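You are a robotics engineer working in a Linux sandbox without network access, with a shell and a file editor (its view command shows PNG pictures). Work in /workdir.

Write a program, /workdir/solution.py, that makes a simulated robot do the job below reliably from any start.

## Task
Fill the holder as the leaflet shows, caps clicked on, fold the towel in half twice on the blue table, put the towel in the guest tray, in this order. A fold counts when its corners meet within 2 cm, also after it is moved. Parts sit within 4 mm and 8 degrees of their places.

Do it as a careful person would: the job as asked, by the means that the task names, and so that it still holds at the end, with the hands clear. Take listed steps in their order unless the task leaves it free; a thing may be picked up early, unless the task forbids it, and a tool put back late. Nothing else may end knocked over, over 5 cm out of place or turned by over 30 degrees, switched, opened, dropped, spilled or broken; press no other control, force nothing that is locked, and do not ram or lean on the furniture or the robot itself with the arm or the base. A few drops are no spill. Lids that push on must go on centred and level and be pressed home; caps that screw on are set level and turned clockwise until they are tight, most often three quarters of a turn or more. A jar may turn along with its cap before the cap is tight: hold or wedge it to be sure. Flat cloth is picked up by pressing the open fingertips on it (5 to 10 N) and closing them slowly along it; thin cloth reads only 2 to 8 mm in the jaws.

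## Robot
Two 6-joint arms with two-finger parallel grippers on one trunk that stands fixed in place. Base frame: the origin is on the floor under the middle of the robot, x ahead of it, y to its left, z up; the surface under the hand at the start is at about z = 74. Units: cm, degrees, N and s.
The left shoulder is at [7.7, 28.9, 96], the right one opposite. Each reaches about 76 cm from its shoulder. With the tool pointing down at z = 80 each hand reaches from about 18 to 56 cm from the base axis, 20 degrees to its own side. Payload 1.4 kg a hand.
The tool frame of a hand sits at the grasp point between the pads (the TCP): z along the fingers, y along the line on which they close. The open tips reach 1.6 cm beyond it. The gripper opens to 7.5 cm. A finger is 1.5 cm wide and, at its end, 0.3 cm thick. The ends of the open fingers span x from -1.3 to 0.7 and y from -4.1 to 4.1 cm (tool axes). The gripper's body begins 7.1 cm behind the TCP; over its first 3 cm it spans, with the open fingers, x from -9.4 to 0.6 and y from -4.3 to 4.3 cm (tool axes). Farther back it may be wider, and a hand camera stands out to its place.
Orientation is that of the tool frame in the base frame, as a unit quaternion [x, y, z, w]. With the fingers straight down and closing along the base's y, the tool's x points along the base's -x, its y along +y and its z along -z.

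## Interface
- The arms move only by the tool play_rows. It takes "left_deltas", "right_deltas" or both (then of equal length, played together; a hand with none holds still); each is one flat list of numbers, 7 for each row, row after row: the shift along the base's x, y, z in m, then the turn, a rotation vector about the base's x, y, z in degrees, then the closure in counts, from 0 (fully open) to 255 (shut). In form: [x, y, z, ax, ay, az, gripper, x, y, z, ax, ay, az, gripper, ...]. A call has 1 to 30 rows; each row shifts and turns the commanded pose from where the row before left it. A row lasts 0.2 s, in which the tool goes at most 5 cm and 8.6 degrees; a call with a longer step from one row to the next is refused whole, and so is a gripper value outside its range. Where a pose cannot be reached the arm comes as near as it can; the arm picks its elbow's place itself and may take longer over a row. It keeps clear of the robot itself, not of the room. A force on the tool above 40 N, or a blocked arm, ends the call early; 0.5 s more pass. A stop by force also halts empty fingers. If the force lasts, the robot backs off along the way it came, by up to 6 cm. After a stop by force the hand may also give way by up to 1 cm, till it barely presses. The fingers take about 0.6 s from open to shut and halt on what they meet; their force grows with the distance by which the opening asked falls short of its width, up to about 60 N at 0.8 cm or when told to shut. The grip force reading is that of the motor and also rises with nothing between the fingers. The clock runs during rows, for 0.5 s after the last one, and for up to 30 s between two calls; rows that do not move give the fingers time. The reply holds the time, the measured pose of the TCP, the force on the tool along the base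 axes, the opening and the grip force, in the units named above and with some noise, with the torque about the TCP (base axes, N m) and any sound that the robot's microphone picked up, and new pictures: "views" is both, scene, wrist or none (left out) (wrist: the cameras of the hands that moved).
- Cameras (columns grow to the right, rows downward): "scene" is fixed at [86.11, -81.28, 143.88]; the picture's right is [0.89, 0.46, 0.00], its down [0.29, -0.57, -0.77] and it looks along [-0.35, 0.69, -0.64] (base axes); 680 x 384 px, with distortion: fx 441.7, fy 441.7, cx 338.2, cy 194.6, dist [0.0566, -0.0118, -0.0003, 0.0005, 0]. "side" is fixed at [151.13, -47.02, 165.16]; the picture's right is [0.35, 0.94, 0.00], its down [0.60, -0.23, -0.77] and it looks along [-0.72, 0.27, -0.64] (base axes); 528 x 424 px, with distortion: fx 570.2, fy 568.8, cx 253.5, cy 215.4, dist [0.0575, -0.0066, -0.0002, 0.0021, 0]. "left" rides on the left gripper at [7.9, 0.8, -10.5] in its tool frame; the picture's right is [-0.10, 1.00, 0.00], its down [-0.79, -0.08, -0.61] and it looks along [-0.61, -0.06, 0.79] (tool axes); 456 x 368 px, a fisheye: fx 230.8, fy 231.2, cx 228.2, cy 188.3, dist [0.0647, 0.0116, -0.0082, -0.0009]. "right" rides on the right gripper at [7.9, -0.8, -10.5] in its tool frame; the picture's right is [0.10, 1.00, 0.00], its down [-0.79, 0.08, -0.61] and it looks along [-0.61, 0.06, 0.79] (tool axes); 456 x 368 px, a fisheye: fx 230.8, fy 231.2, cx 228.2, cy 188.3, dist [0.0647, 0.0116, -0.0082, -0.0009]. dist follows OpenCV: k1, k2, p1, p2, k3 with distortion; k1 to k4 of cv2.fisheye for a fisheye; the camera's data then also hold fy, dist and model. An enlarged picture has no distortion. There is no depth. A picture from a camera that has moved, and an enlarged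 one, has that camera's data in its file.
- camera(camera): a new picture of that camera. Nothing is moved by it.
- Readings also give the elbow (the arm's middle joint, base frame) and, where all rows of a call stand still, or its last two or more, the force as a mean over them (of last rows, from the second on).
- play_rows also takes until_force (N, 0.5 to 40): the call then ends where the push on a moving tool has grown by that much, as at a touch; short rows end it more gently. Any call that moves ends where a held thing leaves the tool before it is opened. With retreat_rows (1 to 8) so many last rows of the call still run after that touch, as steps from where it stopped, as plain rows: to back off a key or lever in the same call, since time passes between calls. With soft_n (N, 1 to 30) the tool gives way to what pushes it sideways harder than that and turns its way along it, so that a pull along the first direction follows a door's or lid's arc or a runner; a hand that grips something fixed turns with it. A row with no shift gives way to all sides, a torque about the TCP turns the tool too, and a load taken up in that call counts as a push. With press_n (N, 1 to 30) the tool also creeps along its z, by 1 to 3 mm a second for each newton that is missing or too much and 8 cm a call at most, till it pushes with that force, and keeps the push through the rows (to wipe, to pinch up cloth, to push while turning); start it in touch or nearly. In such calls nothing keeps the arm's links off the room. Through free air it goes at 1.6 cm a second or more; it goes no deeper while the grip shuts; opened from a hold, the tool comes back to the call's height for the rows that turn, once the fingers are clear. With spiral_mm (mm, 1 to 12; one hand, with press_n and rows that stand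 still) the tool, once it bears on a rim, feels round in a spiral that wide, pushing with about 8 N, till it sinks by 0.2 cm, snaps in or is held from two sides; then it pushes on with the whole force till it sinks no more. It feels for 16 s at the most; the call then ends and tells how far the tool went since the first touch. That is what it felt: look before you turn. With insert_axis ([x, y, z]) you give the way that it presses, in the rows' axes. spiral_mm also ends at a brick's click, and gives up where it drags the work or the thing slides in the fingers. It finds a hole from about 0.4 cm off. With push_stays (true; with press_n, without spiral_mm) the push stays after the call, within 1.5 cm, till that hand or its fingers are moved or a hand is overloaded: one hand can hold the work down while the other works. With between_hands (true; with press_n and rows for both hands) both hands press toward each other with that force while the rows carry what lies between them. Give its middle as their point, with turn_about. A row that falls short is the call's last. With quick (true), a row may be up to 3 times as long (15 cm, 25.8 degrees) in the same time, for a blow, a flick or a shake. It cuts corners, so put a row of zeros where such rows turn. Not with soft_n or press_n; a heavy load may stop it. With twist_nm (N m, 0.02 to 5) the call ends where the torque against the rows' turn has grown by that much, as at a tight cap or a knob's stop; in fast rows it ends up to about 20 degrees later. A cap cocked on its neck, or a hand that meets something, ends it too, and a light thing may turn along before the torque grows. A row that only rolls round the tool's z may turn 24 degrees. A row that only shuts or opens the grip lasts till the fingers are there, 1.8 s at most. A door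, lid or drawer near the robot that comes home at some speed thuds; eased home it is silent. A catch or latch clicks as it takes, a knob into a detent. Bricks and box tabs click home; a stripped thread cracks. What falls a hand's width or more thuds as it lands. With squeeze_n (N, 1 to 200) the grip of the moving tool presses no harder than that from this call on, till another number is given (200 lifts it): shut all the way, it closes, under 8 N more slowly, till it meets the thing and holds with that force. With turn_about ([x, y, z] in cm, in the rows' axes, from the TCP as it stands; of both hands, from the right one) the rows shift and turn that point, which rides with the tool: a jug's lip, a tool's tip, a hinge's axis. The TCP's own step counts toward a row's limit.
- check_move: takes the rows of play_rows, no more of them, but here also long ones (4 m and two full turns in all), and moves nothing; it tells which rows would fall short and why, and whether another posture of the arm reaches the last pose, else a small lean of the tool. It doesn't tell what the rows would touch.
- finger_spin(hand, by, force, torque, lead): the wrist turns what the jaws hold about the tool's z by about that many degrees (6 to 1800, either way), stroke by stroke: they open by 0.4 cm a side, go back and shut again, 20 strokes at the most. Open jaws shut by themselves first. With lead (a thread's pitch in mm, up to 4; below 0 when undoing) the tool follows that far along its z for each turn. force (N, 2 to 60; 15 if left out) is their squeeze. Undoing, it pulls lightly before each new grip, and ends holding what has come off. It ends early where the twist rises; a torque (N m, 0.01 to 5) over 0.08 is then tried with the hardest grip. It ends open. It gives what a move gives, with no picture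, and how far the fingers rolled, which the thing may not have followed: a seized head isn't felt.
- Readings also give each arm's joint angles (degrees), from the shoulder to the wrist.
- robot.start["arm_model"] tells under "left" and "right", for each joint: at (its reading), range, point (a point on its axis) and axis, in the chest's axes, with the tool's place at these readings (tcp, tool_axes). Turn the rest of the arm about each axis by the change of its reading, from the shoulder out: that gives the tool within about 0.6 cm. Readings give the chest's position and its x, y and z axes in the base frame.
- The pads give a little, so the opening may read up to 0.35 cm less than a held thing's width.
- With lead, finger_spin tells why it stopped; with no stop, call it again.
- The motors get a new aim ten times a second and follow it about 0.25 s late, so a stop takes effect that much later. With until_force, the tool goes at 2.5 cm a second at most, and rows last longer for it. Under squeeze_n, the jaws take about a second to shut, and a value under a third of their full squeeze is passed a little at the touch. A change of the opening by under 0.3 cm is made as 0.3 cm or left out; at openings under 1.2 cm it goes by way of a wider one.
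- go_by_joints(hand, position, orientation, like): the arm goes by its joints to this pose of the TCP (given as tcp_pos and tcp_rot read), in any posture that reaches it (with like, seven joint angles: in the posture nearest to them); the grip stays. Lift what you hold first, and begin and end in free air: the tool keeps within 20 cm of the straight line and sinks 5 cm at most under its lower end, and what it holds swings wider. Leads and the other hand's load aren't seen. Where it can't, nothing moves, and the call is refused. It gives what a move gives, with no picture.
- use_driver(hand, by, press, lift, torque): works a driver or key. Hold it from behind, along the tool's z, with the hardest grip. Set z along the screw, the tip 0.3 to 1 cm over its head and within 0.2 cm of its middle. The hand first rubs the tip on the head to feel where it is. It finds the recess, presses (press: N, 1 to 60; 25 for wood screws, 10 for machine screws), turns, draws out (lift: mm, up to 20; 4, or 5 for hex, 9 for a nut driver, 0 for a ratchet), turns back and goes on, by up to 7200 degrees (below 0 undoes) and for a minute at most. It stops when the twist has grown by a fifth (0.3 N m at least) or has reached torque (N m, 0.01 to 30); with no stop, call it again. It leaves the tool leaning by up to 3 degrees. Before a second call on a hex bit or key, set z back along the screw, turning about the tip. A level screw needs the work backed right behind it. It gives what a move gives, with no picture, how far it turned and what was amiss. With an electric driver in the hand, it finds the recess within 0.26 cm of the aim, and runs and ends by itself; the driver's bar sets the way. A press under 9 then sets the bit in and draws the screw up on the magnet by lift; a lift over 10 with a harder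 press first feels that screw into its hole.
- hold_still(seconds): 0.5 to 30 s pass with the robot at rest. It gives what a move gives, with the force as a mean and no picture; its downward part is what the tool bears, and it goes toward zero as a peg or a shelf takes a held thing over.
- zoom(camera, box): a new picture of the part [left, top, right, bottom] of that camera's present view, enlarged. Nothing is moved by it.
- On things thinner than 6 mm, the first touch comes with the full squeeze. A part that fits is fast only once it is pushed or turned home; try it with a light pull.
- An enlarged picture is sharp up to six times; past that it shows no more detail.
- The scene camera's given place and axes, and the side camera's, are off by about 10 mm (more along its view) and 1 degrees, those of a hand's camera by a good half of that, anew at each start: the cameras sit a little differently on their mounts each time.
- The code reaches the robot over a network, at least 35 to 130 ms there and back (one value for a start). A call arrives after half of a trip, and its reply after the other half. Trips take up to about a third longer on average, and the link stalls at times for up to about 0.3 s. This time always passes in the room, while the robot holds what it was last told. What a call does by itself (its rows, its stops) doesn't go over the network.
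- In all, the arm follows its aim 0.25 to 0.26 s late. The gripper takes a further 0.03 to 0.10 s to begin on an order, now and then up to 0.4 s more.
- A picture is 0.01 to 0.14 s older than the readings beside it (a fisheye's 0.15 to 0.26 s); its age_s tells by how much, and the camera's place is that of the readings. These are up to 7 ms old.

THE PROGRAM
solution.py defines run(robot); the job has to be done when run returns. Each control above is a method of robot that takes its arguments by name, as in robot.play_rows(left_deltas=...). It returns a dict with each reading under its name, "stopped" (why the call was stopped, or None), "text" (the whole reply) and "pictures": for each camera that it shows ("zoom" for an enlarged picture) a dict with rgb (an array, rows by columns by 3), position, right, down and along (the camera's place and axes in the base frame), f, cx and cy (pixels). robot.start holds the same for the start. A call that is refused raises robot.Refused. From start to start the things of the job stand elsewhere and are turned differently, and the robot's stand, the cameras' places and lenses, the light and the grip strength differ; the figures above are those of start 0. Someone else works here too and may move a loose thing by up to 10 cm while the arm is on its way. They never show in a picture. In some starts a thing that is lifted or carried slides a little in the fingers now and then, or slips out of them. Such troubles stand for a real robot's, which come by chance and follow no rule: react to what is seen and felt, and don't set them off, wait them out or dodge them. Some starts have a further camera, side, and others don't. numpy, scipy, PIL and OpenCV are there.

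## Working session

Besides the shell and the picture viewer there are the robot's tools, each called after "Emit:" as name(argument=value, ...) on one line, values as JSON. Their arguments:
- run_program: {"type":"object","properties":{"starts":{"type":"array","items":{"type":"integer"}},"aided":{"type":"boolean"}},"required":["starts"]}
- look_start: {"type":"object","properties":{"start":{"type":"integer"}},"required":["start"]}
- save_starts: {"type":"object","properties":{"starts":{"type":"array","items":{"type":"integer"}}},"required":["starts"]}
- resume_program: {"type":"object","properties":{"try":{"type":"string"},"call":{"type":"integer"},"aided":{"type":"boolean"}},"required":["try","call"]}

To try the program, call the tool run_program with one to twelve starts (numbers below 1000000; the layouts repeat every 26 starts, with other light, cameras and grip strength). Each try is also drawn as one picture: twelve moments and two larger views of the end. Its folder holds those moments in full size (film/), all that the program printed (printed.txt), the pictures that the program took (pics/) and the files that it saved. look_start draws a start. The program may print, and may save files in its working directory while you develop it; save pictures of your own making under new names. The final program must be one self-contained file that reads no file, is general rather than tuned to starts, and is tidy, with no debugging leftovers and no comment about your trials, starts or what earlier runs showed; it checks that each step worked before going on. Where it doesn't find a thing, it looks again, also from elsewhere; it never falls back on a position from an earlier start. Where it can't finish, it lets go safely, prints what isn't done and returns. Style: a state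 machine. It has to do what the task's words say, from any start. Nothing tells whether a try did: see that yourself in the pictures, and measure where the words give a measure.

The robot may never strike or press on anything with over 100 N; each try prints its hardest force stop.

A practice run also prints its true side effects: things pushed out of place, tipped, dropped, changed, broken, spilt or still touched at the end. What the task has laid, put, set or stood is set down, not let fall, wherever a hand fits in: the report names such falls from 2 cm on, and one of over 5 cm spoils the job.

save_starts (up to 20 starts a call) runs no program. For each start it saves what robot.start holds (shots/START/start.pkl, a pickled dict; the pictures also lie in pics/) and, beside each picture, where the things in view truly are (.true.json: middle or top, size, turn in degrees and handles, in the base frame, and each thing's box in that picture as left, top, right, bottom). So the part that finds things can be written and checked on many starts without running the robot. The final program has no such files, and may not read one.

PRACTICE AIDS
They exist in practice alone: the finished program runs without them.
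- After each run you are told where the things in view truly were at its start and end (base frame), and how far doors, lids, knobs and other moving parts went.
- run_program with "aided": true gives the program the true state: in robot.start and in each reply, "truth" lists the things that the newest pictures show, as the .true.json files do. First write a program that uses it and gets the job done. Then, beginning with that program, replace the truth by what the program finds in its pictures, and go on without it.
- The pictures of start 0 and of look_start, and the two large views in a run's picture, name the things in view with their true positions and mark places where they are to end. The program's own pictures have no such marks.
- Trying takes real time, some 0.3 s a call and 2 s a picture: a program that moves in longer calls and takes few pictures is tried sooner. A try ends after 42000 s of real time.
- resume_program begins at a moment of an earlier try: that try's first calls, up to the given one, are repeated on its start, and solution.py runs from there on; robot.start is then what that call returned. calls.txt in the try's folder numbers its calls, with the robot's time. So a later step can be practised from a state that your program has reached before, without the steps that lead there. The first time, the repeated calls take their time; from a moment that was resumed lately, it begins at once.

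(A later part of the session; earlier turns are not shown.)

```bash
cd /workdir && cat src/h_strokes.py
```

```text
# ---------------------------------------------------------------------------------------------
# Planning the ways of the towel
# ---------------------------------------------------------------------------------------------

NIP = np.array([0.2, 0.0, 1.6])
TILTS = np.arange(-25, 76, 7.5)
SWIVELS_ON_CLOTH = np.arange(-60, 61, 20)
LEANS = np.array([-20, -10, 0, 12, 24, 36, 48])
# Degrees by which the hand's stance may stray: while the cloth lies, bends, hangs from both hands and from one.
FIRM, EASY, FREE, LOOSE = 5, 20, 35, 60
SHAKING_HEIGHTS = (48, 43, 38)
DEAR = 10


class EdgeGrip:
    """A pinch across an edge: one fingertip bears on the cloth, the other sweeps the hem up against it.

    The first rests so high over the table and drags the cloth for a share of the closing. The hand therefore leans more
    and more as it closes: by the degrees given at least, and further where the arm can.
    """

    def __init__(self, layers, along, opening, lean, rest, press=5.0, drag=0.0, clear=1.0, floor=-0.3, rows=8):
        self.layers, self.along, self.opening, self.lean, self.press, self.clear = layers, along, opening, lean, press, clear
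        self.hem, self.gaps = opening - clear, np.linspace(opening, min(1 + 0.3 * layers, 1.6), rows)
        leans = np.degrees(np.arcsin(rest / (self.gaps + 0.3)))
        self.outer_finger = stroke(along, clear - (1 - drag) * (opening - self.gaps), floor, leans, 0)
        self.start = np.array([[min(3.5, along + 2), -1, 10, leans[0], EASY], [along, -self.hem, 0, self.lean, FIRM]])


def stroke(along, outward, height, lean, give):
    """A way for the fingertips in the axes of a corner."""
    return np.stack(np.broadcast_arrays(along, outward, height, lean, give), -1).astype(float)


def first_fold_strokes(grip):
    """Peeling the towel up, laying its lower half away from the robot, and bringing the upper half back.

    The lower edge must meet the table on a shallow slope, or it would roll under.
    """
    angles, radius = np.radians([90, 70, 55, 35, 20, 0]), 12.25 - grip.hem
    peel = stroke(0, -grip.hem - np.array([1, 4]), [6, 14], grip.lean, 10)
    lay = stroke(0, [4, 3, -0.5, -4, -6.5, -10.4, -13.5, -14.5], [27, 25.2, 24, 23, 22, 18.5, 15.5, 12.5], grip.lean, 10)
    arc = stroke(0, radius * np.cos(angles) - 12.25, 1.7 + 0.9 * radius * np.sin(angles), grip.lean, [10] * 5 + [FIRM])
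    return np.r_[grip.start, peel], np.r_[lay, arc]


def second_fold_stroke(grip):
    """The pinch, an arc to the strip's other end, and the way out from under the hem."""
    angles, radius = np.radians(np.arange(18, 181, 18)), LONG / 2 - grip.hem - 1.05
    shares = (1 - np.cos(angles)) / 2
    arc = stroke(grip.along, -grip.hem - 2 * radius * shares, 2.8 * shares + 0.8 * radius * np.sin(angles),
                 np.linspace(grip.lean, 5, 10), [EASY] * 9 + [15])
    return np.r_[grip.start, arc, arc[-1:] + (0, -2.5, 3.5, 0, 0)]


def carry_strokes(grip):
    """Lifting the stack by its corners, and laying it down with the crease first."""
    sunk = np.array([-4, 0, 1.5, 3.5, 6, 10, 14, 17.7])
    ahead = 0.85 * sunk.clip(0) + 4 * (1 - np.exp(-(sunk + 1).clip(0) / 4))
    aside = np.interp(sunk, (2, 17.7), (1.6 * (6.7 - grip.along), 0))
    lift = stroke(grip.along + aside[0] * np.array([0, 0.1, 0.3, 0.6]), -grip.hem - np.array([1, 4, 9, 13]), [5, 11, 17, 23],
                  grip.lean, [10, 15, EASY, EASY])
    lay = stroke(grip.along + aside, ahead - ahead[-1] - 3.2, 19 - sunk, np.linspace(35, 40, 8), [EASY] + [8] * 6 + [FIRM])
    return np.r_[grip.start, lift], lay


SHEET_GRIP = EdgeGrip(layers=1, along=2.0, opening=4.2, lean=15, rest=0.43)
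HEM_GRIP = EdgeGrip(layers=1, along=0.0, opening=3.5, lean=15, rest=0.43)
STRIP_GRIP = EdgeGrip(layers=2, along=6.5, opening=5.0, lean=22, rest=0.8, drag=0.1)
STACK_GRIP = EdgeGrip(layers=4, along=5.0, opening=7.4, lean=26, rest=1.2, press=12.0, drag=0.25, rows=15)
# With both fingertips lightly on the cloth, only its top layer comes along.
TOP_GRIP = EdgeGrip(layers=0, along=2.0, opening=3.2, lean=0, rest=0.0, press=2.0, clear=-1.5, floor=-0.8)
PEEL, FIRST_FOLD = first_fold_strokes(HEM_GRIP)
SECOND_FOLD = second_fold_stroke(STRIP_GRIP)
LIFT_STACK, LAY_STACK = carry_strokes(STACK_GRIP)
# Where the stack hangs before it is laid down, in the axes of the corner to be.
HANGING_STACK = grid([0, 7, 14], [-24.5, -20], [8, 16])


def effort(arm, poses, opening):
    """How awkward poses are for an arm: without end where they are out of reach or something is in the way."""
    angles, slack = arm.reach(poses)
    cost, near = np.full(slack.shape, np.inf), slack > 1
    centres, radii = arm.balls(angles[near], opening)
    over_table = np.where(radii > 1.3, centres[..., 2] - TABLE_Z - 1.5, 9)
    room = (np.minimum(arm.scene.gap(centres, hollow=True), over_table) - radii) * np.where(radii < 0.7, 2.5, 1)
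    room = np.minimum(room.min(-1), arm.body_room(angles[near], opening))
    cost[near] = np.where(room > 0.3, 8 / np.minimum(slack[near], 16) + 1 / np.clip(room, 0.3, 3), np.inf)
    return cost


class Course:
    """An arm's way through frames for its fingertips, priced for each stance (tilt) of the hand.

    At each frame the hand may tilt and swivel from that stance by about the degrees given, and lean more or less.
    """

    def __init__(self, arm, frames, give, opening, swivels=(0,), leans=(0,)):
        stances, choices = grid([0], TILTS), grid(swivels, TILTS, leans)
        holds = turn(0, -choices[:, 2]) @ tool_pose(0 * UP, *choices[:, :2].T) @ shift(-NIP)
        self.options = frames[..., None, :, :] @ holds
        straying = (norm(stances[:, None] - choices[:, :2]) / np.reshape(give, (-1, 1, 1))) ** 2
        leaning = (choices[:, 2] / np.where(place(frames)[..., 2:] > TABLE_Z + 1, 30, 3)) ** 2
        cost = (effort(arm, self.options, opening) + leaning)[..., None, :] + straying
        self.picks, cost = cost.argmin(-1), cost.min(-1)
        self.costs = cost.mean(-2) + 0.3 * cost.max(-2) + abs(TILTS - 10) / 40
        self.arm, self.cost = arm, self.costs.min(-1)

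    @classmethod
    def along(cls, arm, opening, *parts, **freedom):
        """The course for strokes, each given with its corner."""
        frames = np.concatenate([corner.frames(rows) for corner, rows in parts], -3)
        return cls(arm, frames, np.concatenate([rows[:, 4] for _, rows in parts]), opening, **freedom)

    def poses(self, stance=None):
        stance = self.costs.argmin() if stance is None else stance
        if np.isinf(self.costs[stance]):
            raise Trouble(f'the {self.arm.hand} arm has no way with the towel')
        return self.options[np.arange(len(self.options)), self.picks[:, stance]]


def hem_course(arm, facing, *parts, leans=LEANS):
    """The course of a hand that holds the long edge beside a corner; each stroke is given with its corner."""
    course = Course.along(arm, HEM_GRIP.opening, *[(corner.hem(facing), rows) for corner, rows in parts], leans=facing * leans)
    course.facing = facing
    return course


def hanging_course(arm, facing, frames, give=FREE, pinches=np.empty((0, 4, 4)), opening=3.0):
    """A course on which the towel hangs from a hand that faces left (1), right (-1) or about ahead (0)."""
    freedom = dict(leans=facing * LEANS) if facing else dict(swivels=SWIVELS_ON_CLOTH)
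    gives = [FIRM, 10, EASY][:len(pinches)] + [EASY if facing else give] * len(frames)
    course = Course(arm, np.r_[pinches, frames @ turn(2, 90 * facing) @ turn(0, -12 * facing)], gives, opening, **freedom)
    course.facing = facing
    return course


def cheapest(courses):
    return min(courses, key=lambda course: course.cost)


def apart(courses):
    """The least distance between the two arms along their courses."""
    (left, left_radii), (right, right_radii) = (course.arm.balls(course.arm.reach(course.poses())[0], 3.5) for course in courses)
    return (norm(left[:, :, None] - right[:, None]) - left_radii[:, None] - right_radii).min()


def feasible(courses, dearest=DEAR):
    return all(course.cost < dearest for course in courses) and apart(courses) > 2


def room_round(scene, frames, length, depth):
    cloth = carry(frames, grid(np.linspace(0, depth, 6), np.linspace(-0.5, 0.5, 13) * length, [1]))
    return np.minimum(scene.gap(cloth), scene.inset(cloth) - 1.5).min(-1)


def sites(scene, length, depth):
    """Free rectangles on the table, as the middles of their near sides, and the room round them."""
    along, inset, yaw = grid(np.arange(-33, 25, 3), np.arange(4, 17, 1.5), [-16, -8, 0, 8, 16]).T
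    along = along + carry(inverse(scene.table), place(scene.holder))[0]
    frames = scene.table @ shift(np.c_[along, inset, 0 * yaw]) @ turn(2, 90 + yaw)
    room = room_round(scene, frames, length, depth)
    return frames[room > 1.5], room[room > 1.5]


class Berth:
    """An arm's ways of laying a stack in the tray: with its corners at either end, and a little askew if need be."""

    def __init__(self, arm, side):
        end, skew, aside, along = grid([0, 180], np.arange(-24, 25, 8), np.arange(-3.6, 3.7, 1.2), [-1.5, 0, 1.5]).T
        frames = (arm.scene.tray @ turn(2, end) @ shift(np.c_[aside, along, 0 * end]) @ turn(2, skew)
                  @ shift([-SHORT / 4 - 0.7, side * LONG / 4, 0]))
        sideways, hanging = abs(skew) / 6 + abs(aside), carry(frames, HANGING_STACK * (1, side, 1))
        brushing = -np.minimum(body_gap(hanging), arm.scene.gap(hanging)).min(1, initial=0)
        prices = 0.6 * sideways ** 2 + abs(along) / 3 + 4 * brushing
        for allowed in (1.4, 2.8, 4.1):
            fits = sideways < allowed
            self.corners = [Corner(frame, side) for frame in frames[fits]]
            self.courses = [Course.along(arm, 4, (corner, LAY_STACK), leans=side * LEANS) for corner in self.corners]
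            costs = np.array([course.costs for course in self.courses]) + prices[fits, None]
            if costs.min() < DEAR or norm(place(arm.scene.tray) - arm.linkage.base) > 85:
                break
        self.picks, self.costs = costs.argmin(0), costs.min(0)

    def plan(self, stance):
        """The hand's poses, and where the stack's corners will lie."""
        return self.courses[self.picks[stance]].poses(stance), self.corners[self.picks[stance]]


def swing_to(arm, goal):
    """The way to a pose on which the hanging stack keeps off the bottles and the robot, by a bow if need be."""
    shares, ways = np.linspace(0, 1, 13)[1:, None], []
    for delay, inward, lift in grid([1, 3], [-6, 0, 6, 12], [0, 4, 8]):
        angles = arm.angles + (arm.reach(goal)[0] - arm.angles) * shares ** (1, delay, delay, delay, 1, 1)
        poses = arm.drift @ arm.calibration.true_links(arm.hand, angles)[:, 6]
        poses = shift((lift * UP - inward * level(arm.heading_to(place(poses)))) * np.sin(np.pi * shares)) @ poses
        hem = place(poses @ shift(NIP))[:, None] + np.r_[4.5 * CIRCLE, 9 * CIRCLE] - (LONG / 2 + 1) * UP
        bottles = box_gap(arm.scene.holder, (-13, -1.7, -20), (13, 1.7, CEILING - TABLE_Z), hem)
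        room = np.minimum(bottles, body_gap(hem) + 2).min(1).clip(-9, 2.5)
        ways.append((effort(arm, poses, 1.5).clip(0, 50).max() + (delay + abs(inward) + lift) / 12 - room.sum(), poses))
    return min(ways, key=lambda way: way[0])[1]


def hem_costs(arms, edges, rows, leans=LEANS[2::2]):
    """What a stroke costs both arms from the ends of each of these long edges."""
    return sum(np.min([hem_course(arm, facing, (corner, rows), leans=leans).cost for facing in (1, -1)], 0)
               for arm, corner in zip(arms, Corner.pair(edges)))


def folding_site(arms):
    """Where the strip's open side should lie so that all that follows is in reach, and the side of its flap."""
    frames, room = sites(arms[0].scene, LONG + 2, SHORT / 2 + 0.5)
    first = 12 / np.minimum(room, 6) + hem_costs(arms, frames, FIRST_FOLD[[-1]])
    near = first < first.min() + DEAR
    frames, first = frames[near], 12 / np.minimum(room[near], 6) + hem_costs(arms, frames[near], FIRST_FOLD[[0, 7, -1]])
    frames, first = frames[np.isfinite(first)], first[np.isfinite(first)]
    ends, plans = Corner.pair(frames), []
    for flap, end in (ends, ends[::-1]):
        berths = {arm: Berth(arm, end.side).costs for arm in arms}
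        carries = [(Course.along(arm, STACK_GRIP.opening, (end, LIFT_STACK[[1, -1]])).costs + berth).min(-1)
                   for arm, berth in berths.items() if np.isfinite(berth).any()]
        cost = first + np.min(carries, 0, initial=np.inf)
        for index in np.argsort(cost)[:min(40, np.isfinite(cost).sum())]:
            flips = (Corner(flap.pose[index] @ shift([(0, 0, 0), (-2, 0, 0)]), flap.side), SECOND_FOLD[1::2])
            second = np.min([Course.along(arm, STRIP_GRIP.opening, flips).cost for arm in arms], 0).clip(0, (np.inf, DEAR)).mean()
            plans.append((cost[index] + second, index, flap.side))
    cost, index, side = min(plans, default=(np.inf, 0, 0))
    if np.isinf(cost):
        raise Trouble('there is no place to fold the towel')
    return frames[index], side


def spreading_stroke(hang, depth, run_up):
    """Laying a towel that hangs so far from two hands away from the robot; a long run-up keeps its lower edge flat."""
    heights = np.r_[hang + np.array([3, 1.2, -1.6, -4.5]), np.linspace(hang - 8, 2.5, 4)]
    ahead = np.r_[-run_up, 1 - run_up, 5.2 - run_up / 2, 9.3, hang - heights[4:] + (5.3, 5.5, 4.2, 2.5)]
    return stroke(np.minimum(ahead, depth - 2), 0, heights, 0, FREE)


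def spreading_site(arms):
    """The place where the towel can be laid out deepest with its near corners easy to pinch, and that depth."""
    scene, (frames, _) = arms[0].scene, sites(arms[0].scene, LONG + 4, 16)
    pinches = sum(hem_costs(arms, frames @ shift(stray), PEEL[:2], LEANS[2:3]) for stray in ((-2, 1, 0), (3, -1, 0))) / 2
    near = pinches < pinches.min() + DEAR
    frames, pinches, plans = frames[near], pinches[near], []
    for depth in (26, 24, 22, 19, 16):
        room = room_round(scene, frames, LONG + 4, depth)
        for index in np.flatnonzero(room > 1.5):
            plans.append((pinches[index] + 6 / min(room[index], 4) - depth / 2.5, index, depth))
    for _, index, depth in sorted(plans):
        strokes = [corner.frames(spreading_stroke(SHORT - 1.5, depth, 4)) for corner in Corner.pair(frames[index], LONG - 2)]
        if feasible([hanging_course(arm, 0, way) for arm, way in zip(arms, strokes)], DEAR / 2):
            return frames[index], depth
    raise Trouble('there is no place to spread the towel')


def plan_fold(arms, footprint, tips, site, least):
    """Both arms' courses for the first fold and the corners they start from, if a long edge lies flat."""
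    for pair in permutations([tip for tip in tips if tip.flat and tip.corner.score > least], 2):
        left, right = corners = [tip.corner for tip in pair]
        in_line = max(left.points_to(right.point), right.points_to(left.point)) < 30
        if left.side > right.side and in_line and footprint.promise(*pair) > 2:
            courses = [cheapest(hem_course(arm, facing, (corner, PEEL), (end, FIRST_FOLD)) for facing in (1, -1))
                       for arm, corner, end in zip(arms, corners, Corner.pair(site))]
            if feasible(courses):
                return courses, corners
    return None


def course_from(arm, tip, frames, give, other=None, top=None):
    """The easiest course that begins with a pinch at a tip of the towel and goes on through these frames.

    The towel hangs smoothest from a pinch across the edge that leads to the other hand's tip.
    Given the height of the top layer, the hand takes only that.
    """
    def side_for(heading):
        return 1 if wrap(heading - azimuth(frames[0, :3, 0])) > 0 else -1

    def way(grip, nip, outward, price):
        side = side_for(outward)
        return grip, Corner(flat_pose(*nip[:2], outward - 90 * side) @ shift([-grip.along, side * grip.hem, 0]), side), 0, price

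    corner = tip.corner
    ways = [way(TOP_GRIP if top else STRIP_GRIP, tip.point - 4 * level(tip.outward), tip.outward + swing, 2 + abs(swing) / 25)
            for swing in (0, -25, 25, -50, 50)]
    if tip.flat and not top:
        ways.append(way(SHEET_GRIP, place(corner.frames(SHEET_GRIP.start)[1]), corner.heading + 90 * corner.side, 1.5))
    if tip.flat and other and corner.points_to(other.point) < 20:
        ways += [(HEM_GRIP, hem, side_for(hem.heading), -1) for hem in map(corner.hem, (1, -1))]
    courses = []
    for grip, hem, facing, price in ways:
        hem = Corner(raised(hem.pose, top or 0), hem.side)
        pinches = raised(hem.frames(grip.start)[1], np.array([0, 4, 10.5]))
        course = hanging_course(arm, facing, frames, give, pinches, grip.opening + 2)
        fingers = place(hem.frames(stroke(grip.along, np.linspace(-grip.hem, grip.clear, 6), 0, 0, 0)))
        astride_rim = abs(arm.scene.within_tray(fingers)).min() < 1.5
        course.grip, course.hem, course.cost = grip, hem, course.cost + price + DEAR * astride_rim
        courses.append(course)
    return cheapest(courses)


def plan_spread(arms, tips, site):
    """Both arms' courses from a pinch at two tips of the towel to where it hangs over the site."""
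    tips = sorted(tips, key=lambda tip: -tip.point @ site[:3, 1])
    middles = raised(between(edge_between(*tips), site @ shift([-1.5, 0, 0]), [0.1, 0.3, 0.55, 0.8, 1]),
                     np.array([17, 23, 27, 29, 29]))
    ends = Corner.pair(middles, norm(tips[0].point - tips[1].point) - 8)
    courses = [course_from(arm, tip, end.pose, FREE, other) for arm, tip, other, end in zip(arms, tips, tips[::-1], ends)]
    return courses if feasible(courses) else None


def plan_laying(holds, site, depth, span):
    """Courses that lay the hanging towel out: from lower down, less deep, to one side or more steeply if need be.

    The ends of a diagonal are pinched again afterward, so they are kept well off the far things.
    """
    hang = np.clip(LONG * SHORT / (span + 3) - 1.5, 22, 33)
    depth = min(depth, 20) if span > LONG + 1 else depth
    changes = grid([0, 2, 5], [0, 4, 8, 12], [0, 3, -3, 7, -7], [0, 3, 6])
    for lower, shorter, aside, steeper in changes[np.argsort(abs(changes) @ (2, 1, 0.7, 0.6))]:
        way = spreading_stroke(hang - lower, depth - shorter, 7.5 - steeper)
        courses = [hanging_course(hold.arm, hold.facing, end.frames(way))
                   for hold, end in zip(holds, Corner.pair(site @ shift([0, aside, 0]), span))]
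        if feasible(courses):
            return courses
    raise Trouble('there is no room to lay the towel out')


def shaking_lane(scene, site, depth):
    """The ends of a free line across the middle of the spreading site."""
    lanes = carry(site @ shift(grid([min(depth, 22) / 2], [0, 3, -3, 6, -6, 9, -9], [0])), [(0, 24, 0), (0, -24, 0)])
    return lanes[scene.gap(lanes + UP).min(1).clip(0, 6).argmax()]


def halves(lane):
    return np.linspace(*lane, 5)[[[0, 2], [1, 3], [2, 4]]]


def shaking_frames(arm, nip, lanes, height):
    """Ways from a pinch up to where the towel hangs free, and down a slope that lays it out in a lane."""
    shares = np.array([(0.1, 0.1, 0.45), (0.3, 0.3, 0.68), (0.65, 0.65, 0.88), (1, 1, 1)])
    for lane in lanes:
        for start, end in (lane, lane[::-1]):
            points = np.r_[nip + (start + height * UP - nip) * shares, np.linspace(start + height * UP, end + 2 * UP, 7)[1:]]
            yield shift(points) @ turn(2, arm.heading_to(points))


def plan_shake(arms, tips, lanes, top=None):
    """The easiest course that hangs the towel from one of its tips, the first if it can be, and lays it in a lane."""
    for tip in tips:
        for height in SHAKING_HEIGHTS:
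            course = cheapest(course_from(arm, tip, frames, LOOSE, top=top) for arm in arms
                              for frames in shaking_frames(arm, tip.point - 3 * level(tip.outward), lanes, height))
            if course.cost < DEAR:
                return course
    return None


def plan_rescue(arms, lane):
    """The easiest course on which one of the hands that still hold the towel lays it in a lane, or in a part of it."""
    for lanes, height in product(([lane], halves(lane)), SHAKING_HEIGHTS):
        course = cheapest(hanging_course(arm, 0, frames, LOOSE) for arm in arms
                          for frames in shaking_frames(arm, nip_of(arm), lanes, height))
        if course.cost < DEAR:
            return course
    return None
```

```bash
cd /workdir && cat src/g_towel.py && cat x3.py x5.py dev.py && cat resume.txt | tail -5
```

```text
# ---------------------------------------------------------------------------------------------
# Seeing the towel
# ---------------------------------------------------------------------------------------------

LONG, SHORT = 39.5, 26.0
DIAGONAL = np.hypot(LONG, SHORT)
FOLDED_DEPTH = 12.55
LAYER = 0.7
CELL = 0.25
# The least score of a corner that lies flat.
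FLAT = 0.68
# How far from a corner the long edge is pinched.
INSET = 1.8
BANDS = np.array([0.15, 0.45, 0.9])


def disc(radius):
    return cv2.getStructuringElement(cv2.MORPH_ELLIPSE, (2 * round(radius / CELL) + 1,) * 2)


def corner_plan(side):
    """A square tip of cloth on the bare table, with a white stripe that runs beside its short edge."""
    def band(sign):
        return np.r_[grid(np.arange(1, 7.5), sign * BANDS), grid(-sign * BANDS, [-1, -2, -3, -4, -8.5, -9.5])]

    plan = [(np.array([[0.5, -0.5], [0.5, -1], [1, -0.5]]), {YELLOW: 0.1, TABLE: -0.1}),
            (band(-1), {YELLOW: 0.35, TABLE: -0.35}), (band(1), {YELLOW: -0.35, TABLE: 0.35}),
            (grid([0.9, 1.8, 2.7, 3.6], -np.linspace(4.4, 7.9, 8)), {WHITE: 0.6, OTHER: 0.6, TABLE: -0.3})]
    return [(points * (1, side), worth) for points, worth in plan]


class Corner:
    """A corner that lies flat. Its x runs along the short edge; side is 1 if the cloth lies right of that."""

    def __init__(self, pose, side, score=0.0):
        self.pose, self.side, self.score = pose, side, score
        self.point, self.heading = place(pose), azimuth(pose[..., :3, 0])

    @classmethod
    def pair(cls, middle, length=LONG):
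        """The left and the right end of an edge."""
        return [cls(middle @ shift([0, side * length / 2, 0]), side) for side in (1, -1)]

    def moved(self, along, outward):
        return Corner(self.pose @ shift([along, self.side * outward, 0]), self.side)

    def opposite(self):
        """Once the towel is folded: the corner at the other end of the short edge."""
        return Corner(self.pose @ shift([FOLDED_DEPTH, 0, 0]) @ turn(2, 180), -self.side, self.score)

    def points_to(self, point):
        """By how many degrees its long edge misses a point."""
        return abs(wrap(azimuth(point - self.point) - self.heading + 90 * self.side))

    def hem(self, facing):
        """Axes for a pinch across the short edge (0), or across the long one by a hand that faces left (1) or right (-1)."""
        return Corner(self.pose @ shift([0, -self.side * INSET, 0]) @ turn(2, 90 * facing), facing) if facing else self

    def frames(self, stroke):
        """Frames for the fingertips from rows of: way along the short edge, way outward, height and lean."""
        return self.pose[..., None, :, :] @ shift(stroke[:, :3] * (1, self.side, 1)) @ turn(0, -self.side * stroke[:, 3])

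    def fitted(self, views, layers=1, reach=2.5, swing=12):
        z, template = TABLE_Z + LAYER * (layers - 0.5), corner_plan(self.side)
        plan, _ = match_plan(views, z, template, self.point, reach, self.heading + np.arange(-swing, swing + 1, 4), 0.3)
        plan, score = match_plan(views, z, template, plan, 0.5, plan[2] + np.arange(-4, 5), 0.1)
        return Corner(flat_pose(*plan), self.side, score)


def edge_between(left, right):
    """The middle of the edge between two corners, with x square to it."""
    return flat_pose(*(left.point + right.point)[:2] / 2, azimuth(left.point - right.point) - 90)


class Tip:
    """A place where the towel's outline juts out: perhaps one of its corners."""

    def __init__(self, footprint, point, fill):
        self.point, self.fill = at_height(point, TABLE_Z), fill
        self.outward = azimuth(point - footprint.points[norm(footprint.points - point) < 5].mean(0))
        guesses = [Corner(flat_pose(*point[:2], self.outward - 135 * side), side) for side in (1, -1)]
        self.corner = max((guess.fitted(footprint.views, 1, 1.5, 20) for guess in guesses), key=lambda corner: corner.score)
        self.striped = footprint.stripe(self.corner, 6.0)

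    @property
    def flat(self):
        return self.corner.score > FLAT and self.striped > 0.6 and self.fill > 0.25

    @property
    def likeness(self):
        """How much it looks like a corner, from 0 to 1."""
        return 1.0 if self.flat else np.clip((0.4 - self.fill) * 4, 0, 0.6) + 0.2 * max(self.striped, 0)


class Footprint:
    """The towel from above, as the part of a plane that all pictures show covered by it."""

    def __init__(self, views, around, z):
        axis = np.arange(-45, 45, CELL)
        self.views, self.cells = views, grid(axis + around[0], axis + around[1], [z]).reshape(len(axis), len(axis), 3)
        labels = np.array([view.label_at(self.cells) for view in views])
        sights, bare = (labels < DARK).sum(0), np.isin(labels, (TABLE, BROWN)).any(0)
        yellow = ((labels == YELLOW).sum(0) > 0.4 * sights) & ~bare
        yellow = cv2.morphologyEx(yellow.astype(np.uint8), cv2.MORPH_OPEN, disc(0.25))
        cloth = cv2.morphologyEx(yellow, cv2.MORPH_CLOSE, disc(2.0)) & ~bare
        count, parts, stats, _ = cv2.connectedComponentsWithStats(cloth)
        self.mask = ndimage.binary_fill_holes(parts == (1 + stats[1:, 4].argmax() if count > 1 else -1))
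        self.white = np.isin(labels, (WHITE, OTHER)).sum(0) > 0.4 * sights
        self.points = self.cells[self.mask]
        self.area = len(self.points) * CELL ** 2
        self.hidden = self.cells[(cv2.dilate(self.mask.astype(np.uint8), disc(1.5)) > 0) & (sights == 0)]

    @property
    def middle(self):
        return at_height(self.points.mean(0), TABLE_Z)

    def tips(self):
        fills = cv2.filter2D(self.mask.astype(np.float32), -1, disc(4) / disc(4).sum())
        outline = max(cv2.findContours(self.mask.astype(np.uint8), cv2.RETR_EXTERNAL, cv2.CHAIN_APPROX_NONE)[0], key=len)
        columns, rows = outline[:, 0].T
        fills = ndimage.gaussian_filter1d(fills[rows, columns], 1.5, mode='wrap')
        jutting = (fills == ndimage.minimum_filter1d(fills, 25, mode='wrap')) & (fills < 0.42)
        return [Tip(self, point, fill) for point, fill in zip(self.cells[rows, columns][jutting], fills[jutting])]

    def box(self, heading):
        """The tightest rectangle round it: the middle of its near side, its depth and length; and the towel's least depth."""
        frames = turn(2, heading + np.arange(-44, 45, 0.5))
        frame = frames[np.ptp(carry(inverse(frames), self.points[::3]), axis=1)[:, :2].prod(1).argmin()]
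        ahead, aside, _ = carry(inverse(frame), self.points).T
        counts, borders = np.histogram(aside, 6, (aside.min() + 2, aside.max() - 2))
        near = frame @ shift([ahead.min(), (aside.min() + aside.max()) / 2, TABLE_Z])
        return near, np.ptp(ahead), np.ptp(aside), counts.min() * CELL ** 2 / (borders[1] - borders[0])

    def still_there(self, view):
        core = self.cells[cv2.erode(self.mask.astype(np.uint8), disc(1.0)) > 0]
        labels = view.label_at(core)
        return np.sum(labels == TABLE) < 0.05 * np.sum(labels < DARK) + 100

    def stripe(self, corner, distance):
        """How plainly a white stripe meets a corner's long edge at about this distance from it."""
        aside = np.arange(-4, 4.1, 0.4)
        lines = carry(corner.pose, grid(np.arange(-0.5, 9, CELL), -corner.side * (distance + aside), [0]))
        index = tuple(np.round((lines - self.cells[0, 0])[:, :2] / CELL).astype(int).clip(0, len(self.cells) - 1).T)
        cloth, white = (layer[index].reshape(-1, len(aside)) for layer in (self.mask, self.white))
        inward = np.cumsum(cloth, 0) * CELL
        whiteness = (cloth & white & (inward > 0.5) & (inward <= 4.5)).sum(0) * CELL / 4
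        return whiteness[abs(aside) < 1.7].max() - np.median(whiteness)

    def promise(self, *tips):
        """How well the towel is likely to hang from two tips: best from the ends of a long edge that lies on top."""
        span = norm(tips[0].point - tips[1].point)
        value = (min(span, 44) - 38) / 10 + (tips[0].likeness + tips[1].likeness) / 2
        for tip, other in (tips, tips[::-1]):
            if tip.flat and tip.corner.points_to(other.point) < 18 and span < LONG + 1.5:
                side = tip.corner.side
                edge = Corner(flat_pose(*tip.point[:2], azimuth(other.point - tip.point) + 90 * side), side)
                return value + np.clip(3 * (self.stripe(edge, LONG / 2 - 0.5) - 0.3), -0.6, 1.5 * other.likeness)
        return value


def survey_towel(arms, around, layers):
    """Looks down on the towel from two places, and again wherever its outline is hidden."""
    aside = arms[0].scene.table[:3, 0] * (9 if layers < 4 else 3)
    in_tray = arms[0].scene.within_tray(around) > 3
    views, targets = fixed_views(arms[0].link, arms[0].scene) if in_tray else [], [around - aside, around + aside]
    for _ in range(3):
        for target in targets:
            views += look_with_either(arms, target, 0.0, 2.0)
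        footprint = Footprint(views or fixed_views(arms[0].link, arms[0].scene), around, around[2] + LAYER * layers / 2)
        if footprint.area < 100:
            around, views = spot_towel(arms), []
            targets = [around - aside, around + aside]
        elif len(footprint.hidden) * CELL ** 2 > 3:
            targets = footprint.hidden[np.argsort(footprint.hidden @ aside)[[0, -1]]]
        else:
            break
    if footprint.area < 100:
        raise Trouble('the towel is not to be seen')
    return footprint


def fixed_views(link, scene):
    return [scene.view(camera, link.picture(camera)) for camera in link.fixed_cameras]


def look_at_tray(arms):
    scene = arms[0].scene
    views = look_with_either(arms, place(scene.tray), 0.0, 2.0) + fixed_views(arms[0].link, scene)
    if not scene.find_tray(views, place(scene.tray), 14):
        raise Trouble('the tray is not to be seen')


def spot_towel(arms):
    """Where the fixed cameras show the towel."""
    link, scene = arms[0].link, arms[0].scene
    footprint = Footprint(fixed_views(link, scene), carry(scene.holder, [0, -15, 0]), TABLE_Z + 1)
    if footprint.area < 20:
        raise Trouble('the towel is not to be seen')
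    return footprint.middle


_finish=Job.finish
def _fin(self):
    tell('FINISH real %.0f refolds %d unfoldings %d'%(_tm.time()-_T0,self.refolds,len(self.unfoldings)))
    if _tm.time()-_T0>_CAP-600: return _finish(self)
    self.tries=4; self.refolds=-1; self.unfoldings=[]; self.troubles=0; self.laid_at=place(self.scene.tray)+0.8*UP
    return 'view_towel'
Job.finish=_fin
_CAP=3000
def offsets(tag,G,side,o):
    q=carry(inverse(G),TC()[o])*(1,side,1)
    print(tag,'worst %.1f'%norm((q-np.roll(q,1,0))[:,:2]).max(),'a',q[0].round(1),'b,c,d',*(q[1:]-q[0]*(1,1,0)).round(1))
def main(robot):
    job,state=resumed(robot); before=np.array(job.towel.points)
    lines=open('/workdir/variants.txt').read().strip().split('\n'); mine=[l for l in lines if l.startswith(str(_START))][0]; lines.remove(mine)
    open('/workdir/variants.txt','w').write('\n'.join(lines)+'\n')
    arm=min(job.arms,key=lambda a:norm(place(a.pose)-place(job.scene.tray))); side=job.ends[1].side
    fixed_views(job.link,job.scene); look_tray=job.scene.tray
    b=Berth(arm,side); poses,corner=min((b.plan(s) for s in np.flatnonzero(np.isfinite(b.costs))),key=lambda p:norm(difference(p[0][-1],arm.pose)*(1,1,0,.2,.2,.2)))
    arm.closure=255; _release([arm],4.0); fixed_views(job.link,job.scene)
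    c=TC(); d=c[:,2].argmax(); a=d^1; o=[a,3-a,3-d,d]
    offsets('before',corner.pose,side,o); arm.grip(1.2); print(mine)
    closeup(job,arm,corner,'a')
    for along,y,h,by,lean in eval(mine[4:]):
        rows=stroke(along,[y,y,y-by,y-by],[6,h,h,6],0,0)
        P=corner.frames(rows+(0,0,0,lean,0))@inverse(corner.frames(LAY_STACK[-1:])[0])@poses[-1]
        sweep({arm:P[:2]},1.2,held=False); f=arm.reading('wrist_force'); sweep({arm:P[2:3]},.6,held=False)
        print(f,arm.reading('wrist_force'),(carry(inverse(corner.pose),nip_of(arm))*(1,side,1)).round(1)); sweep({arm:P[3:]},1.2,held=False)
        offsets('after',corner.pose,side,o)
def closeup(job,arm,corner,tag):
    c=TC().mean(0); k=0
    poses,angles=viewpoints(arm,c,(18,22,28))
    eye=unit(place(poses@shift(CAMERA_ON_TOOL))-c)
    for want in ((-1,0,.8),(-.2,1,.8)):
        w=unit(corner.pose[:3,:3]@(np.array(want)*(1,corner.side,1)))
        for i in np.argsort(-eye@w)[:5]:
            try: arm.rise(); arm.travel(poses[i],7.5)
            except Trouble: continue
            v=arm.look(); px=v.project(c); s=9*v.scale(c); box=np.clip(np.r_[px-s,px+s],0,np.r_[v.size,v.size])
            cv2.imwrite('z%s%d.png'%(tag,k),arm.link.call('zoom',camera=arm.hand,box=[int(b) for b in box])['pictures']['zoom']['rgb'][...,::-1]); k+=1; break
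# ---- development instrumentation only ----
import pickle as _pk, time as _tm, sys as _sys, os as _os, traceback as _tb, types as _ty, glob as _gl
np.set_printoptions(precision=2,suppress=True,linewidth=200,legacy='1.25')
_LOG=open('log.txt','w'); _T0=_tm.time(); _TR={'all':[],'n0':0}; _CALLS=[]
def L(*a):
    print(*a,file=_LOG); _LOG.flush()
def ncall(): return _TR['n0']+len(_CALLS)
_call=Link.call
def _logged(self,control,**k):
    r=_call(self,control,**k); _CALLS.append((control,k,{a:({c:{x:y for x,y in d.items() if x!='rgb'} for c,d in b.items()} if a=='pictures' else b) for a,b in r.items()}))
    if r.get('truth'): _TR['all']=r['truth']
    n=ncall(); fn=[f.name for f in _tb.extract_stack()[-9:-1] if f.name not in('play','run','_logged','_logged2','<module>','g','<genexpr>','<listcomp>','work','w_')][-3:]
    if control=='play_rows':
        o={a:b for a,b in k.items() if 'deltas' not in a}; hs=[h for h in HANDS if h+'_deltas' in k]
        extra=[l[:90] for l in r['text'].split('\n') if any(w in l for w in('heard','short'))]
        L(n,'t%.0f'%r['time_s'],'>'.join(fn),len(k[hs[0]+'_deltas'])//7,o or '',*['%s %s F%s gap %s/%s'%(h[0],np.array(r[h+'_tcp_pos']),np.array(r[h+'_wrist_force']),r[h+'_finger_gap'],r[h+'_finger_force']) for h in hs],(r['stopped'] or '')[:75],*extra)
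    else: L(n,control,*k.values(),'>'.join(fn))
    for c,p in (r.get('pictures') or {}).items():
        if p.get('rgb') is not None:
            _os.makedirs('my',exist_ok=True); cv2.imwrite('my/%03d_%s.png'%(n,c),p['rgb'][...,::-1])
    return r
Link.call=_logged
def truth(name): return [t for t in _TR['all'] if name in t['name']]
def near(p,d=3.5): return [(t['name'][-12:],t['centre'],t['tilt']) for t in _TR['all'] if 'centre' in t and norm(np.array(t['centre'])-p)<d and 'tilt' in t]
def after(owner,name,note):
    f=getattr(owner,name) if owner else globals()[name]
    def w_(*a,**k):
        r=f(*a,**k); L('     ',name,*note(r,*a)); return r
    if owner: setattr(owner,name,w_)
    else: globals()[name]=w_
after(Arm,'approach',lambda r,arm,goal,*a:(difference(goal,arm.pose),))
after(None,'check_load',lambda q,arm:(place(arm.grasp),'foot',place(arm.pose@arm.grasp),near(place(arm.pose))))
def _snap(job,state):
    _sys.modules[__name__]=m=_ty.ModuleType(__name__); m.__dict__.update(globals())
    rb,job.link.robot=job.link.robot,None; pics=job.link.readings.pop('pictures',None)
    _os.makedirs('snap',exist_ok=True)
    for h,l in job.scene.calibration.lights.items():
        if len(l)>=12: l[:]=[None]*12
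    try: _pk.dump((job,state,ncall()),open('snap/%03d.pkl'%ncall(),'wb'))
    except Exception as e: L('snap failed',repr(e))
    job.link.robot=rb
    if pics is not None: job.link.readings['pictures']=pics
class _Un(_pk.Unpickler):
    def find_class(self,m,n): return globals()[n] if n in globals() and 'numpy' not in m and m!='builtins' else super().find_class(m,n)
def resumed(robot):
    robot.start.setdefault('pictures',{})
    p=[l for l in open('/workdir/resume.txt').read().split() if l.split('/')[0].split('_')[1]==_os.getcwd().split('/')[-1].split('_')[1]][-1]
    p,_,at=p.partition(':'); job,state,n=_Un(open('/workdir/runs/'+p,'rb')).load(); _TR['n0']=int(at or n)
    job.link.robot=robot; job.link.readings.update(robot.start); _TR['all']=robot.start.get('truth') or []
    fresh=Job(robot); job.troubles=0; job.surveyed=True; job.link.fixed_cameras=[c for c in('side','scene') if c in job.scene.blues]
    for old,new in ((job,fresh),(job.scene,fresh.scene),(job.link,fresh.link),*zip(job.arms,fresh.arms)):
        for k,v in vars(new).items(): old.__dict__.setdefault(k,v)
    for a in job.arms if at else (): a.command,a.closure,a.lag,a.drift=a.read_pose,255*(1-min(a.gap,7.5)/7.5),np.zeros(6),np.eye(4)
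    return job,state
def _note(job,name,r):
    w=getattr(job,'way',None)
    if name.startswith('choose') and r=='pick': L('   way',NAMES[w.thing.kind],w.arm.hand,'slant',w.slant,w.pick,w.put,'cost %.1f'%w.cost,'final',w.final,'at',job.scene.foot(w.thing),'to',w.target)
    if name in('survey','search'): L('   things',[(t.kind,job.scene.foot(t)[:2].round(1).tolist(),round(t.support,1)) for t in job.scene.things])
def _wrap(name):
    f=getattr(Job,name)
    def g(self):
        if _tm.time()-_T0>_CAP and name in('spread_out','search'): raise RuntimeError('time cap')
        L('==',name,'call',ncall(),'real %.0f'%(_tm.time()-_T0)); _snap(self,name)
        try: r=f(self)
        except Trouble as e: L('   TROUBLE',e); raise
        _note(self,name,r); return r
    setattr(Job,name,g)
for _n in getattr(Job,'STATES',('survey','choose_bottle','choose_cap','pick','put')): _wrap(_n)
def main(robot):
    job,state=resumed(robot) if robot.start.get('time_s',1)>0 else (Job(robot),'survey')
    job.work(state)
def run(robot):
    _pk.dump(dict(robot.start),open('start.pkl','wb'))
    try: main(robot)
    except Exception: L(_tb.format_exc()); print(_tb.format_exc().splitlines()[-1])
    finally: _pk.dump(_CALLS,open('calls.pkl','wb'))
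for _k,_v in dict(votes=0,checks=0).items(): setattr(Thing,_k,_v)
# towel logging
def TC(): return np.array(_TR.get('towel',{'own_corners':np.zeros((4,3))})['own_corners'])
_logged0=Link.call
def _logged2(self,control,**k):
    r=_logged0(self,control,**k)
    if truth('towel'): _TR['towel']=truth('towel')[0]
    return r
Link.call=_logged2
def tell(tag):
    c=TC(); D=lambda i,j:round(norm((c[i]-c[j])[:2]),1); L('  ##',tag,c.tolist(),'open',_TR.get('towel',{}).get('lies_open'),'d03,12',D(0,3),D(1,2),'01,23',D(0,1),D(2,3),'02,13',D(0,2),D(1,3))
def which(p):
    d=norm((TC()-p)[:,:2]); return 'c%d:%.1f'%(d.argmin(),d.min())
def local(corner,d=5): 
    c=carry(inverse(corner.pose),TC())*(1,corner.side,1); return {i:x.round(1).tolist() for i,x in enumerate(c) if norm(x[:2])<d}
def draw_towel(job):
    f=job.towel; c=f.middle; k=.16; ax=np.arange(-28,28,k); P=grid(ax+c[0],ax+c[1],[f.cells[0,0,2]]).reshape(len(ax),len(ax),3)[::-1,::-1]
    W=np.array([(v.label_at(P)<DARK)*norm(P-v.eye)**-12*1e20+1e-9 for v in f.views]); I=np.array([v.sample(v.image,v.project(P)) for v in f.views])
    im=((I*W[...,None]).sum(0)/W.sum(0)[...,None]).astype(np.uint8).copy(); px=lambda p:(int((28-p[1]+c[1])/k),int((28-p[0]+c[0])/k))
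    for p in f.cells[f.mask&~ndimage.binary_erosion(f.mask)][::2]: cv2.circle(im,px(p),0,(0,255,0))
    for j,p in enumerate(TC()): cv2.circle(im,px(p),3,(255,0,0),-1); cv2.putText(im,str(j),px(p+[.6,-.6,0]),0,.5,(255,0,0),1)
    for t in job.tips if not job.folds else (): cv2.line(im,px(t.corner.point),px(carry(t.corner.pose,[0,-4*t.corner.side,0])),(0,255,255),2) if t.flat else cv2.line(im,px(t.point),px(t.point+4*t.likeness*level(t.outward)),(255,255,255),2)
    cv2.putText(im,'%s:%d %s'%(_os.getcwd().split('start')[-1],ncall(),job.unfoldings[-1:]),(3,340),0,.55,(255,255,0),2); cv2.imwrite('t%03d.png'%ncall(),im[...,::-1])
_note0=_note
def _note(job,name,r):
    _note0(job,name,r)
    if name=='view_towel':
        f=job.towel; tell('view area %.0f views %d -> %s'%(f.area,len(f.views),r)); draw_towel(job)
        if job.open_side is not None and (job.folds or job.refolds>_TR.get('rf',0)): _TR['rf']=job.refolds; L('  ## box',np.round(f.box(job.open_side)[1:],1),'tray',round(job.scene.within_tray(f.points).min(),1))
        if not job.folds: L('  ## tips',[(which(t.point),round(t.corner.score,2),round(float(t.fill),2),round(t.striped,1)) for t in job.tips])
after(None,'stretch',lambda r,arms:('##',round(r,1),'z',TC()[:,2]))
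def keep(name,c,v): _sys.modules[__name__].__dict__.update(globals()); _pk.dump((name,c,v,TC()),open('snap/look%03d.pkl'%ncall(),'wb'))
_look=Arm.look
def _look2(self): _TR['view']=v=_look(self); return v
Arm.look=_look2
after(None,'sight_corner',lambda r,arm,c,n,*a:('##',arm.hand,'score %.2f'%r.score,'moved',difference(c.pose,r.pose)[[0,1,5]].round(1),local(r),keep('sight%d'%n,r,_TR['view']) or ''))
_take_hold=take_hold
def take_hold(*P):
    n=ncall(); _take_hold(*P)
    for p in P:
        arm,h=p.arm,p.corner.hem(p.facing)
        L('      nip_hem ## op',p.grip.opening,arm.hand,'calls',ncall()-n,'gap',arm.gap,arm.reading('finger_force'),'stray',p.stray[:2].round(1),'nip',(carry(inverse(h.pose),nip_of(arm))*(1,h.side,1)).round(1),'tilt',round(np.degrees(np.arcsin(arm.pose[:3,2]@h.pose[:3,0]))),'side',h.side,local(h,8))
after(None,'release',lambda r,arms,*a:(tell('released') or '',))
_fitted=Corner.fitted
def _fit2(self,views,layers=1,reach=2.5,swing=12):
    r=_fitted(self,views,layers,reach,swing)
    if 'fold_lengthwise' in [f.name for f in _tb.extract_stack()[-3:]]: L('      lower ## score %.2f'%r.score,'moved',difference(self.pose,r.pose)[[0,1,5]].round(1),local(r))
    return r
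Corner.fitted=_fit2
_sweep=sweep
def stage(): return next((f.name for f in _tb.extract_stack()[::-1] if f.name in('fold_lengthwise','fold_across','stow','cycle')),None)
def film(arm,c,half):
    for cam in [x for x in ('side','scene') if x in arm.scene.blues and _os.path.exists('/workdir/FILM')][:1]:
        v=_TR[cam]=_TR.get(cam) or View(arm.link.call('camera',camera=cam)['pictures'][cam])
        px=v.project(c); s=half*v.scale(c); box=np.clip(np.r_[px-s,px+s],0,np.r_[v.size,v.size])
        if min(box[2:]-box[:2])>20: cv2.imwrite('o%04d_%s_%s.png'%(ncall(),stage()[-4:],cam[:2]),arm.link.call('zoom',camera=cam,box=[int(b) for b in box])['pictures']['zoom']['rgb'][...,::-1])
def sweep(paths,speed=3.0,held=True):
    arm=next(iter(paths)); st=stage()
    if st and nip_of(arm)[2]<TABLE_Z+3 and held: film(arm,nip_of(arm),11)
    _sweep(paths,speed,held)
    if st:
        c=np.mean([nip_of(a) for a in paths],0); h=c[2]-TABLE_Z; film(arm,c-h/2*UP,26 if len(paths)>1 else 11+h/3)
def _slim(v): return {k:(x.astype(np.uint8) if k=='image' else x) for k,x in vars(v).items()}
View.__getstate__=_slim
# fold diagnostics
_release=release
def release(arms,opening=3.0,ways_out=None):
    fr=_sys._getframe(1); name,V=fr.f_code.co_name,fr.f_locals
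    refs={'fold_lengthwise':lambda:V['seen'],'fold_across':lambda:[V['end']]}.get(name,lambda:[])()
    for arm,c in zip(arms,refs): L('      laid ##',arm.hand,'nip',(carry(inverse(c.pose),nip_of(arm))*(1,c.side,1)).round(1),'lean',round(np.degrees(np.arcsin(-c.side*arm.pose[:3,2]@c.pose[:3,1]))),local(c))
    _release(arms,opening,ways_out)
    for arm,c in zip(arms,refs):
        v=arm.look(); L('      after ##',local(c)); keep(name,c,v)
_START=int(_os.getcwd().split('start')[-1]) if 'start' in _os.getcwd() else 0
_CAP=2700
064_start168/snap/343.pkl
064_start180/snap/398.pkl
064_start170/snap/777.pkl
058_start107/snap/396.pkl
080_start218/snap/359.pkl:380
```

```bash
cd /workdir && ls runs | cut -d_ -f1 | uniq -c | tail -22 | tr '\n' ' '; echo; grep -h "take_hold" runs/080_*/log.txt | grep -i "stop\|force on" | cut -c1-260 | head -40
```

```text
      1 061      12 062      12 064       1 065       1 066       1 067       1 068       1 069       1 070       1 071       1 072       1 073       1 074       1 075       1 076       1 077       1 078      12 079      12 080       1 081       1 082       2 mock 
369 t639 take_stack>take_hold>take_hold 16  r [36.92 -9.79 76.11] F[0.8 0.7 1. ] gap 1.35/49.1 stopped in row 15 (right hand): the force on the tool passed its limit at 4
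430 t743 take_stack>take_hold>take_hold 4  r [32.87 -5.63 77.36] F[1.5 0.6 1.1] gap 1.92/3.7 stopped in row 2 (right hand): the held thing left the tool; the commanded  right hand out of reach, approached as far as the arm can: row 1 (row 1: the arm would mee
467 t790 fold_lengthwise>take_hold>take_hold 9  l [29.83 44.76 75.55] F[ 0.3 -0.5  0.6] gap 1.17/0.1 r [30.37  9.49 76.32] F[0.1 0.1 0.4] gap 1.23/0.8 stopped in row 7 (left hand): the held thing left the tool; the commanded p
339 t522 fold_across>take_hold>take_hold 9  l [30.96 28.49 75.67] F[0.2 0.2 2.7] gap 0.73/50.0 stopped in row 8 (left hand): the force on the tool passed its limit at 56 
368 t560 take_stack>take_hold>take_hold 16  r [44.01 -2.24 76.64] F[ 0.4  0.5 -0.4] gap 1.32/50.2 stopped in row 15 (right hand): the force on the tool passed its limit at 4
496 t820 spread_out>take_hold>take_hold 9  l [33.96 15.96 75.61] F[-0.4  0.2  0.8] gap 1.19/0.0 r [53.03 -8.18 76.19] F[1.  1.3 0.4] gap 1.12/0.1 stopped in row 7 (left hand): the held thing left the tool; the commanded p
598 t1010 take_stack>take_hold>take_hold 16  r [45.2  -3.64 76.45] F[ 1.3 -0.3  1.1] gap 1.06/54.6 stopped in row 16 (right hand): the force on the tool passed its limit at 4
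799 t1406 fold_across>take_hold>take_hold 9  l [31.97 27.95 75.58] F[-1.   0.4  2.4] gap 0.69/49.4 stopped in row 8 (left hand): the force on the tool passed its limit at 55 
512 t882 spread_out>take_hold>take_hold 9  l [43.48 50.02 76.27] F[-0.4  0.   0.7] gap 1.27/0.0 r [53.2  14.57 76.11] F[ 1.4  0.8 -0.8] gap 1.31/5.9 stopped in row 7 (left hand): the held thing left the tool; the commanded p
421 t658 spread_out>take_hold>take_hold 9  r [41.72 15.81 78.3 ] F[ 0.7 -0.1 -0.1] gap 0.76/0.1 stopped in row 8 (right hand): the force on the tool passed its limit at 40
619 t1070 spread_out>take_hold>take_hold 9  l [24.25 65.74 76.66] F[ 0.4  0.3 -0.5] gap 1.43/0.2 r [29.93 28.4  79.  ] F[0.1 0.6 0.3] gap 1.27/9.7 stopped in row 7 (right hand): the held thing left the tool; the commanded 
634 t1096 spread_out>take_hold>take_hold 9  l [30.59 58.94 77.23] F[ 1.3 -0.1  0.9] gap 1.25/0.5 r [43.5  25.72 76.52] F[ 0.2  0.6 -0.7] gap 1.18/0.3 stopped in row 7 (left hand): the held thing left the tool; the commanded p
341 t538 fold_across>take_hold>take_hold 9  l [35.39 33.99 76.25] F[-1.4  1.1  3.7] gap 0.77/47.0 stopped in row 8 (left hand): the force on the tool passed its limit at 40 
688 t1186 fold_across>take_hold>take_hold 9  l [34.3  34.16 76.18] F[-0.9  0.8  2.2] gap 0.79/46.5 stopped in row 8 (left hand): the force on the tool passed its limit at 40 
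485 t854 take_stack>take_hold>take_hold 16  r [36.13 -4.81 76.19] F[-0.5  0.9  0.4] gap 1.3/52.4 stopped in row 16 (right hand): the force on the tool passed its limit at 4
```

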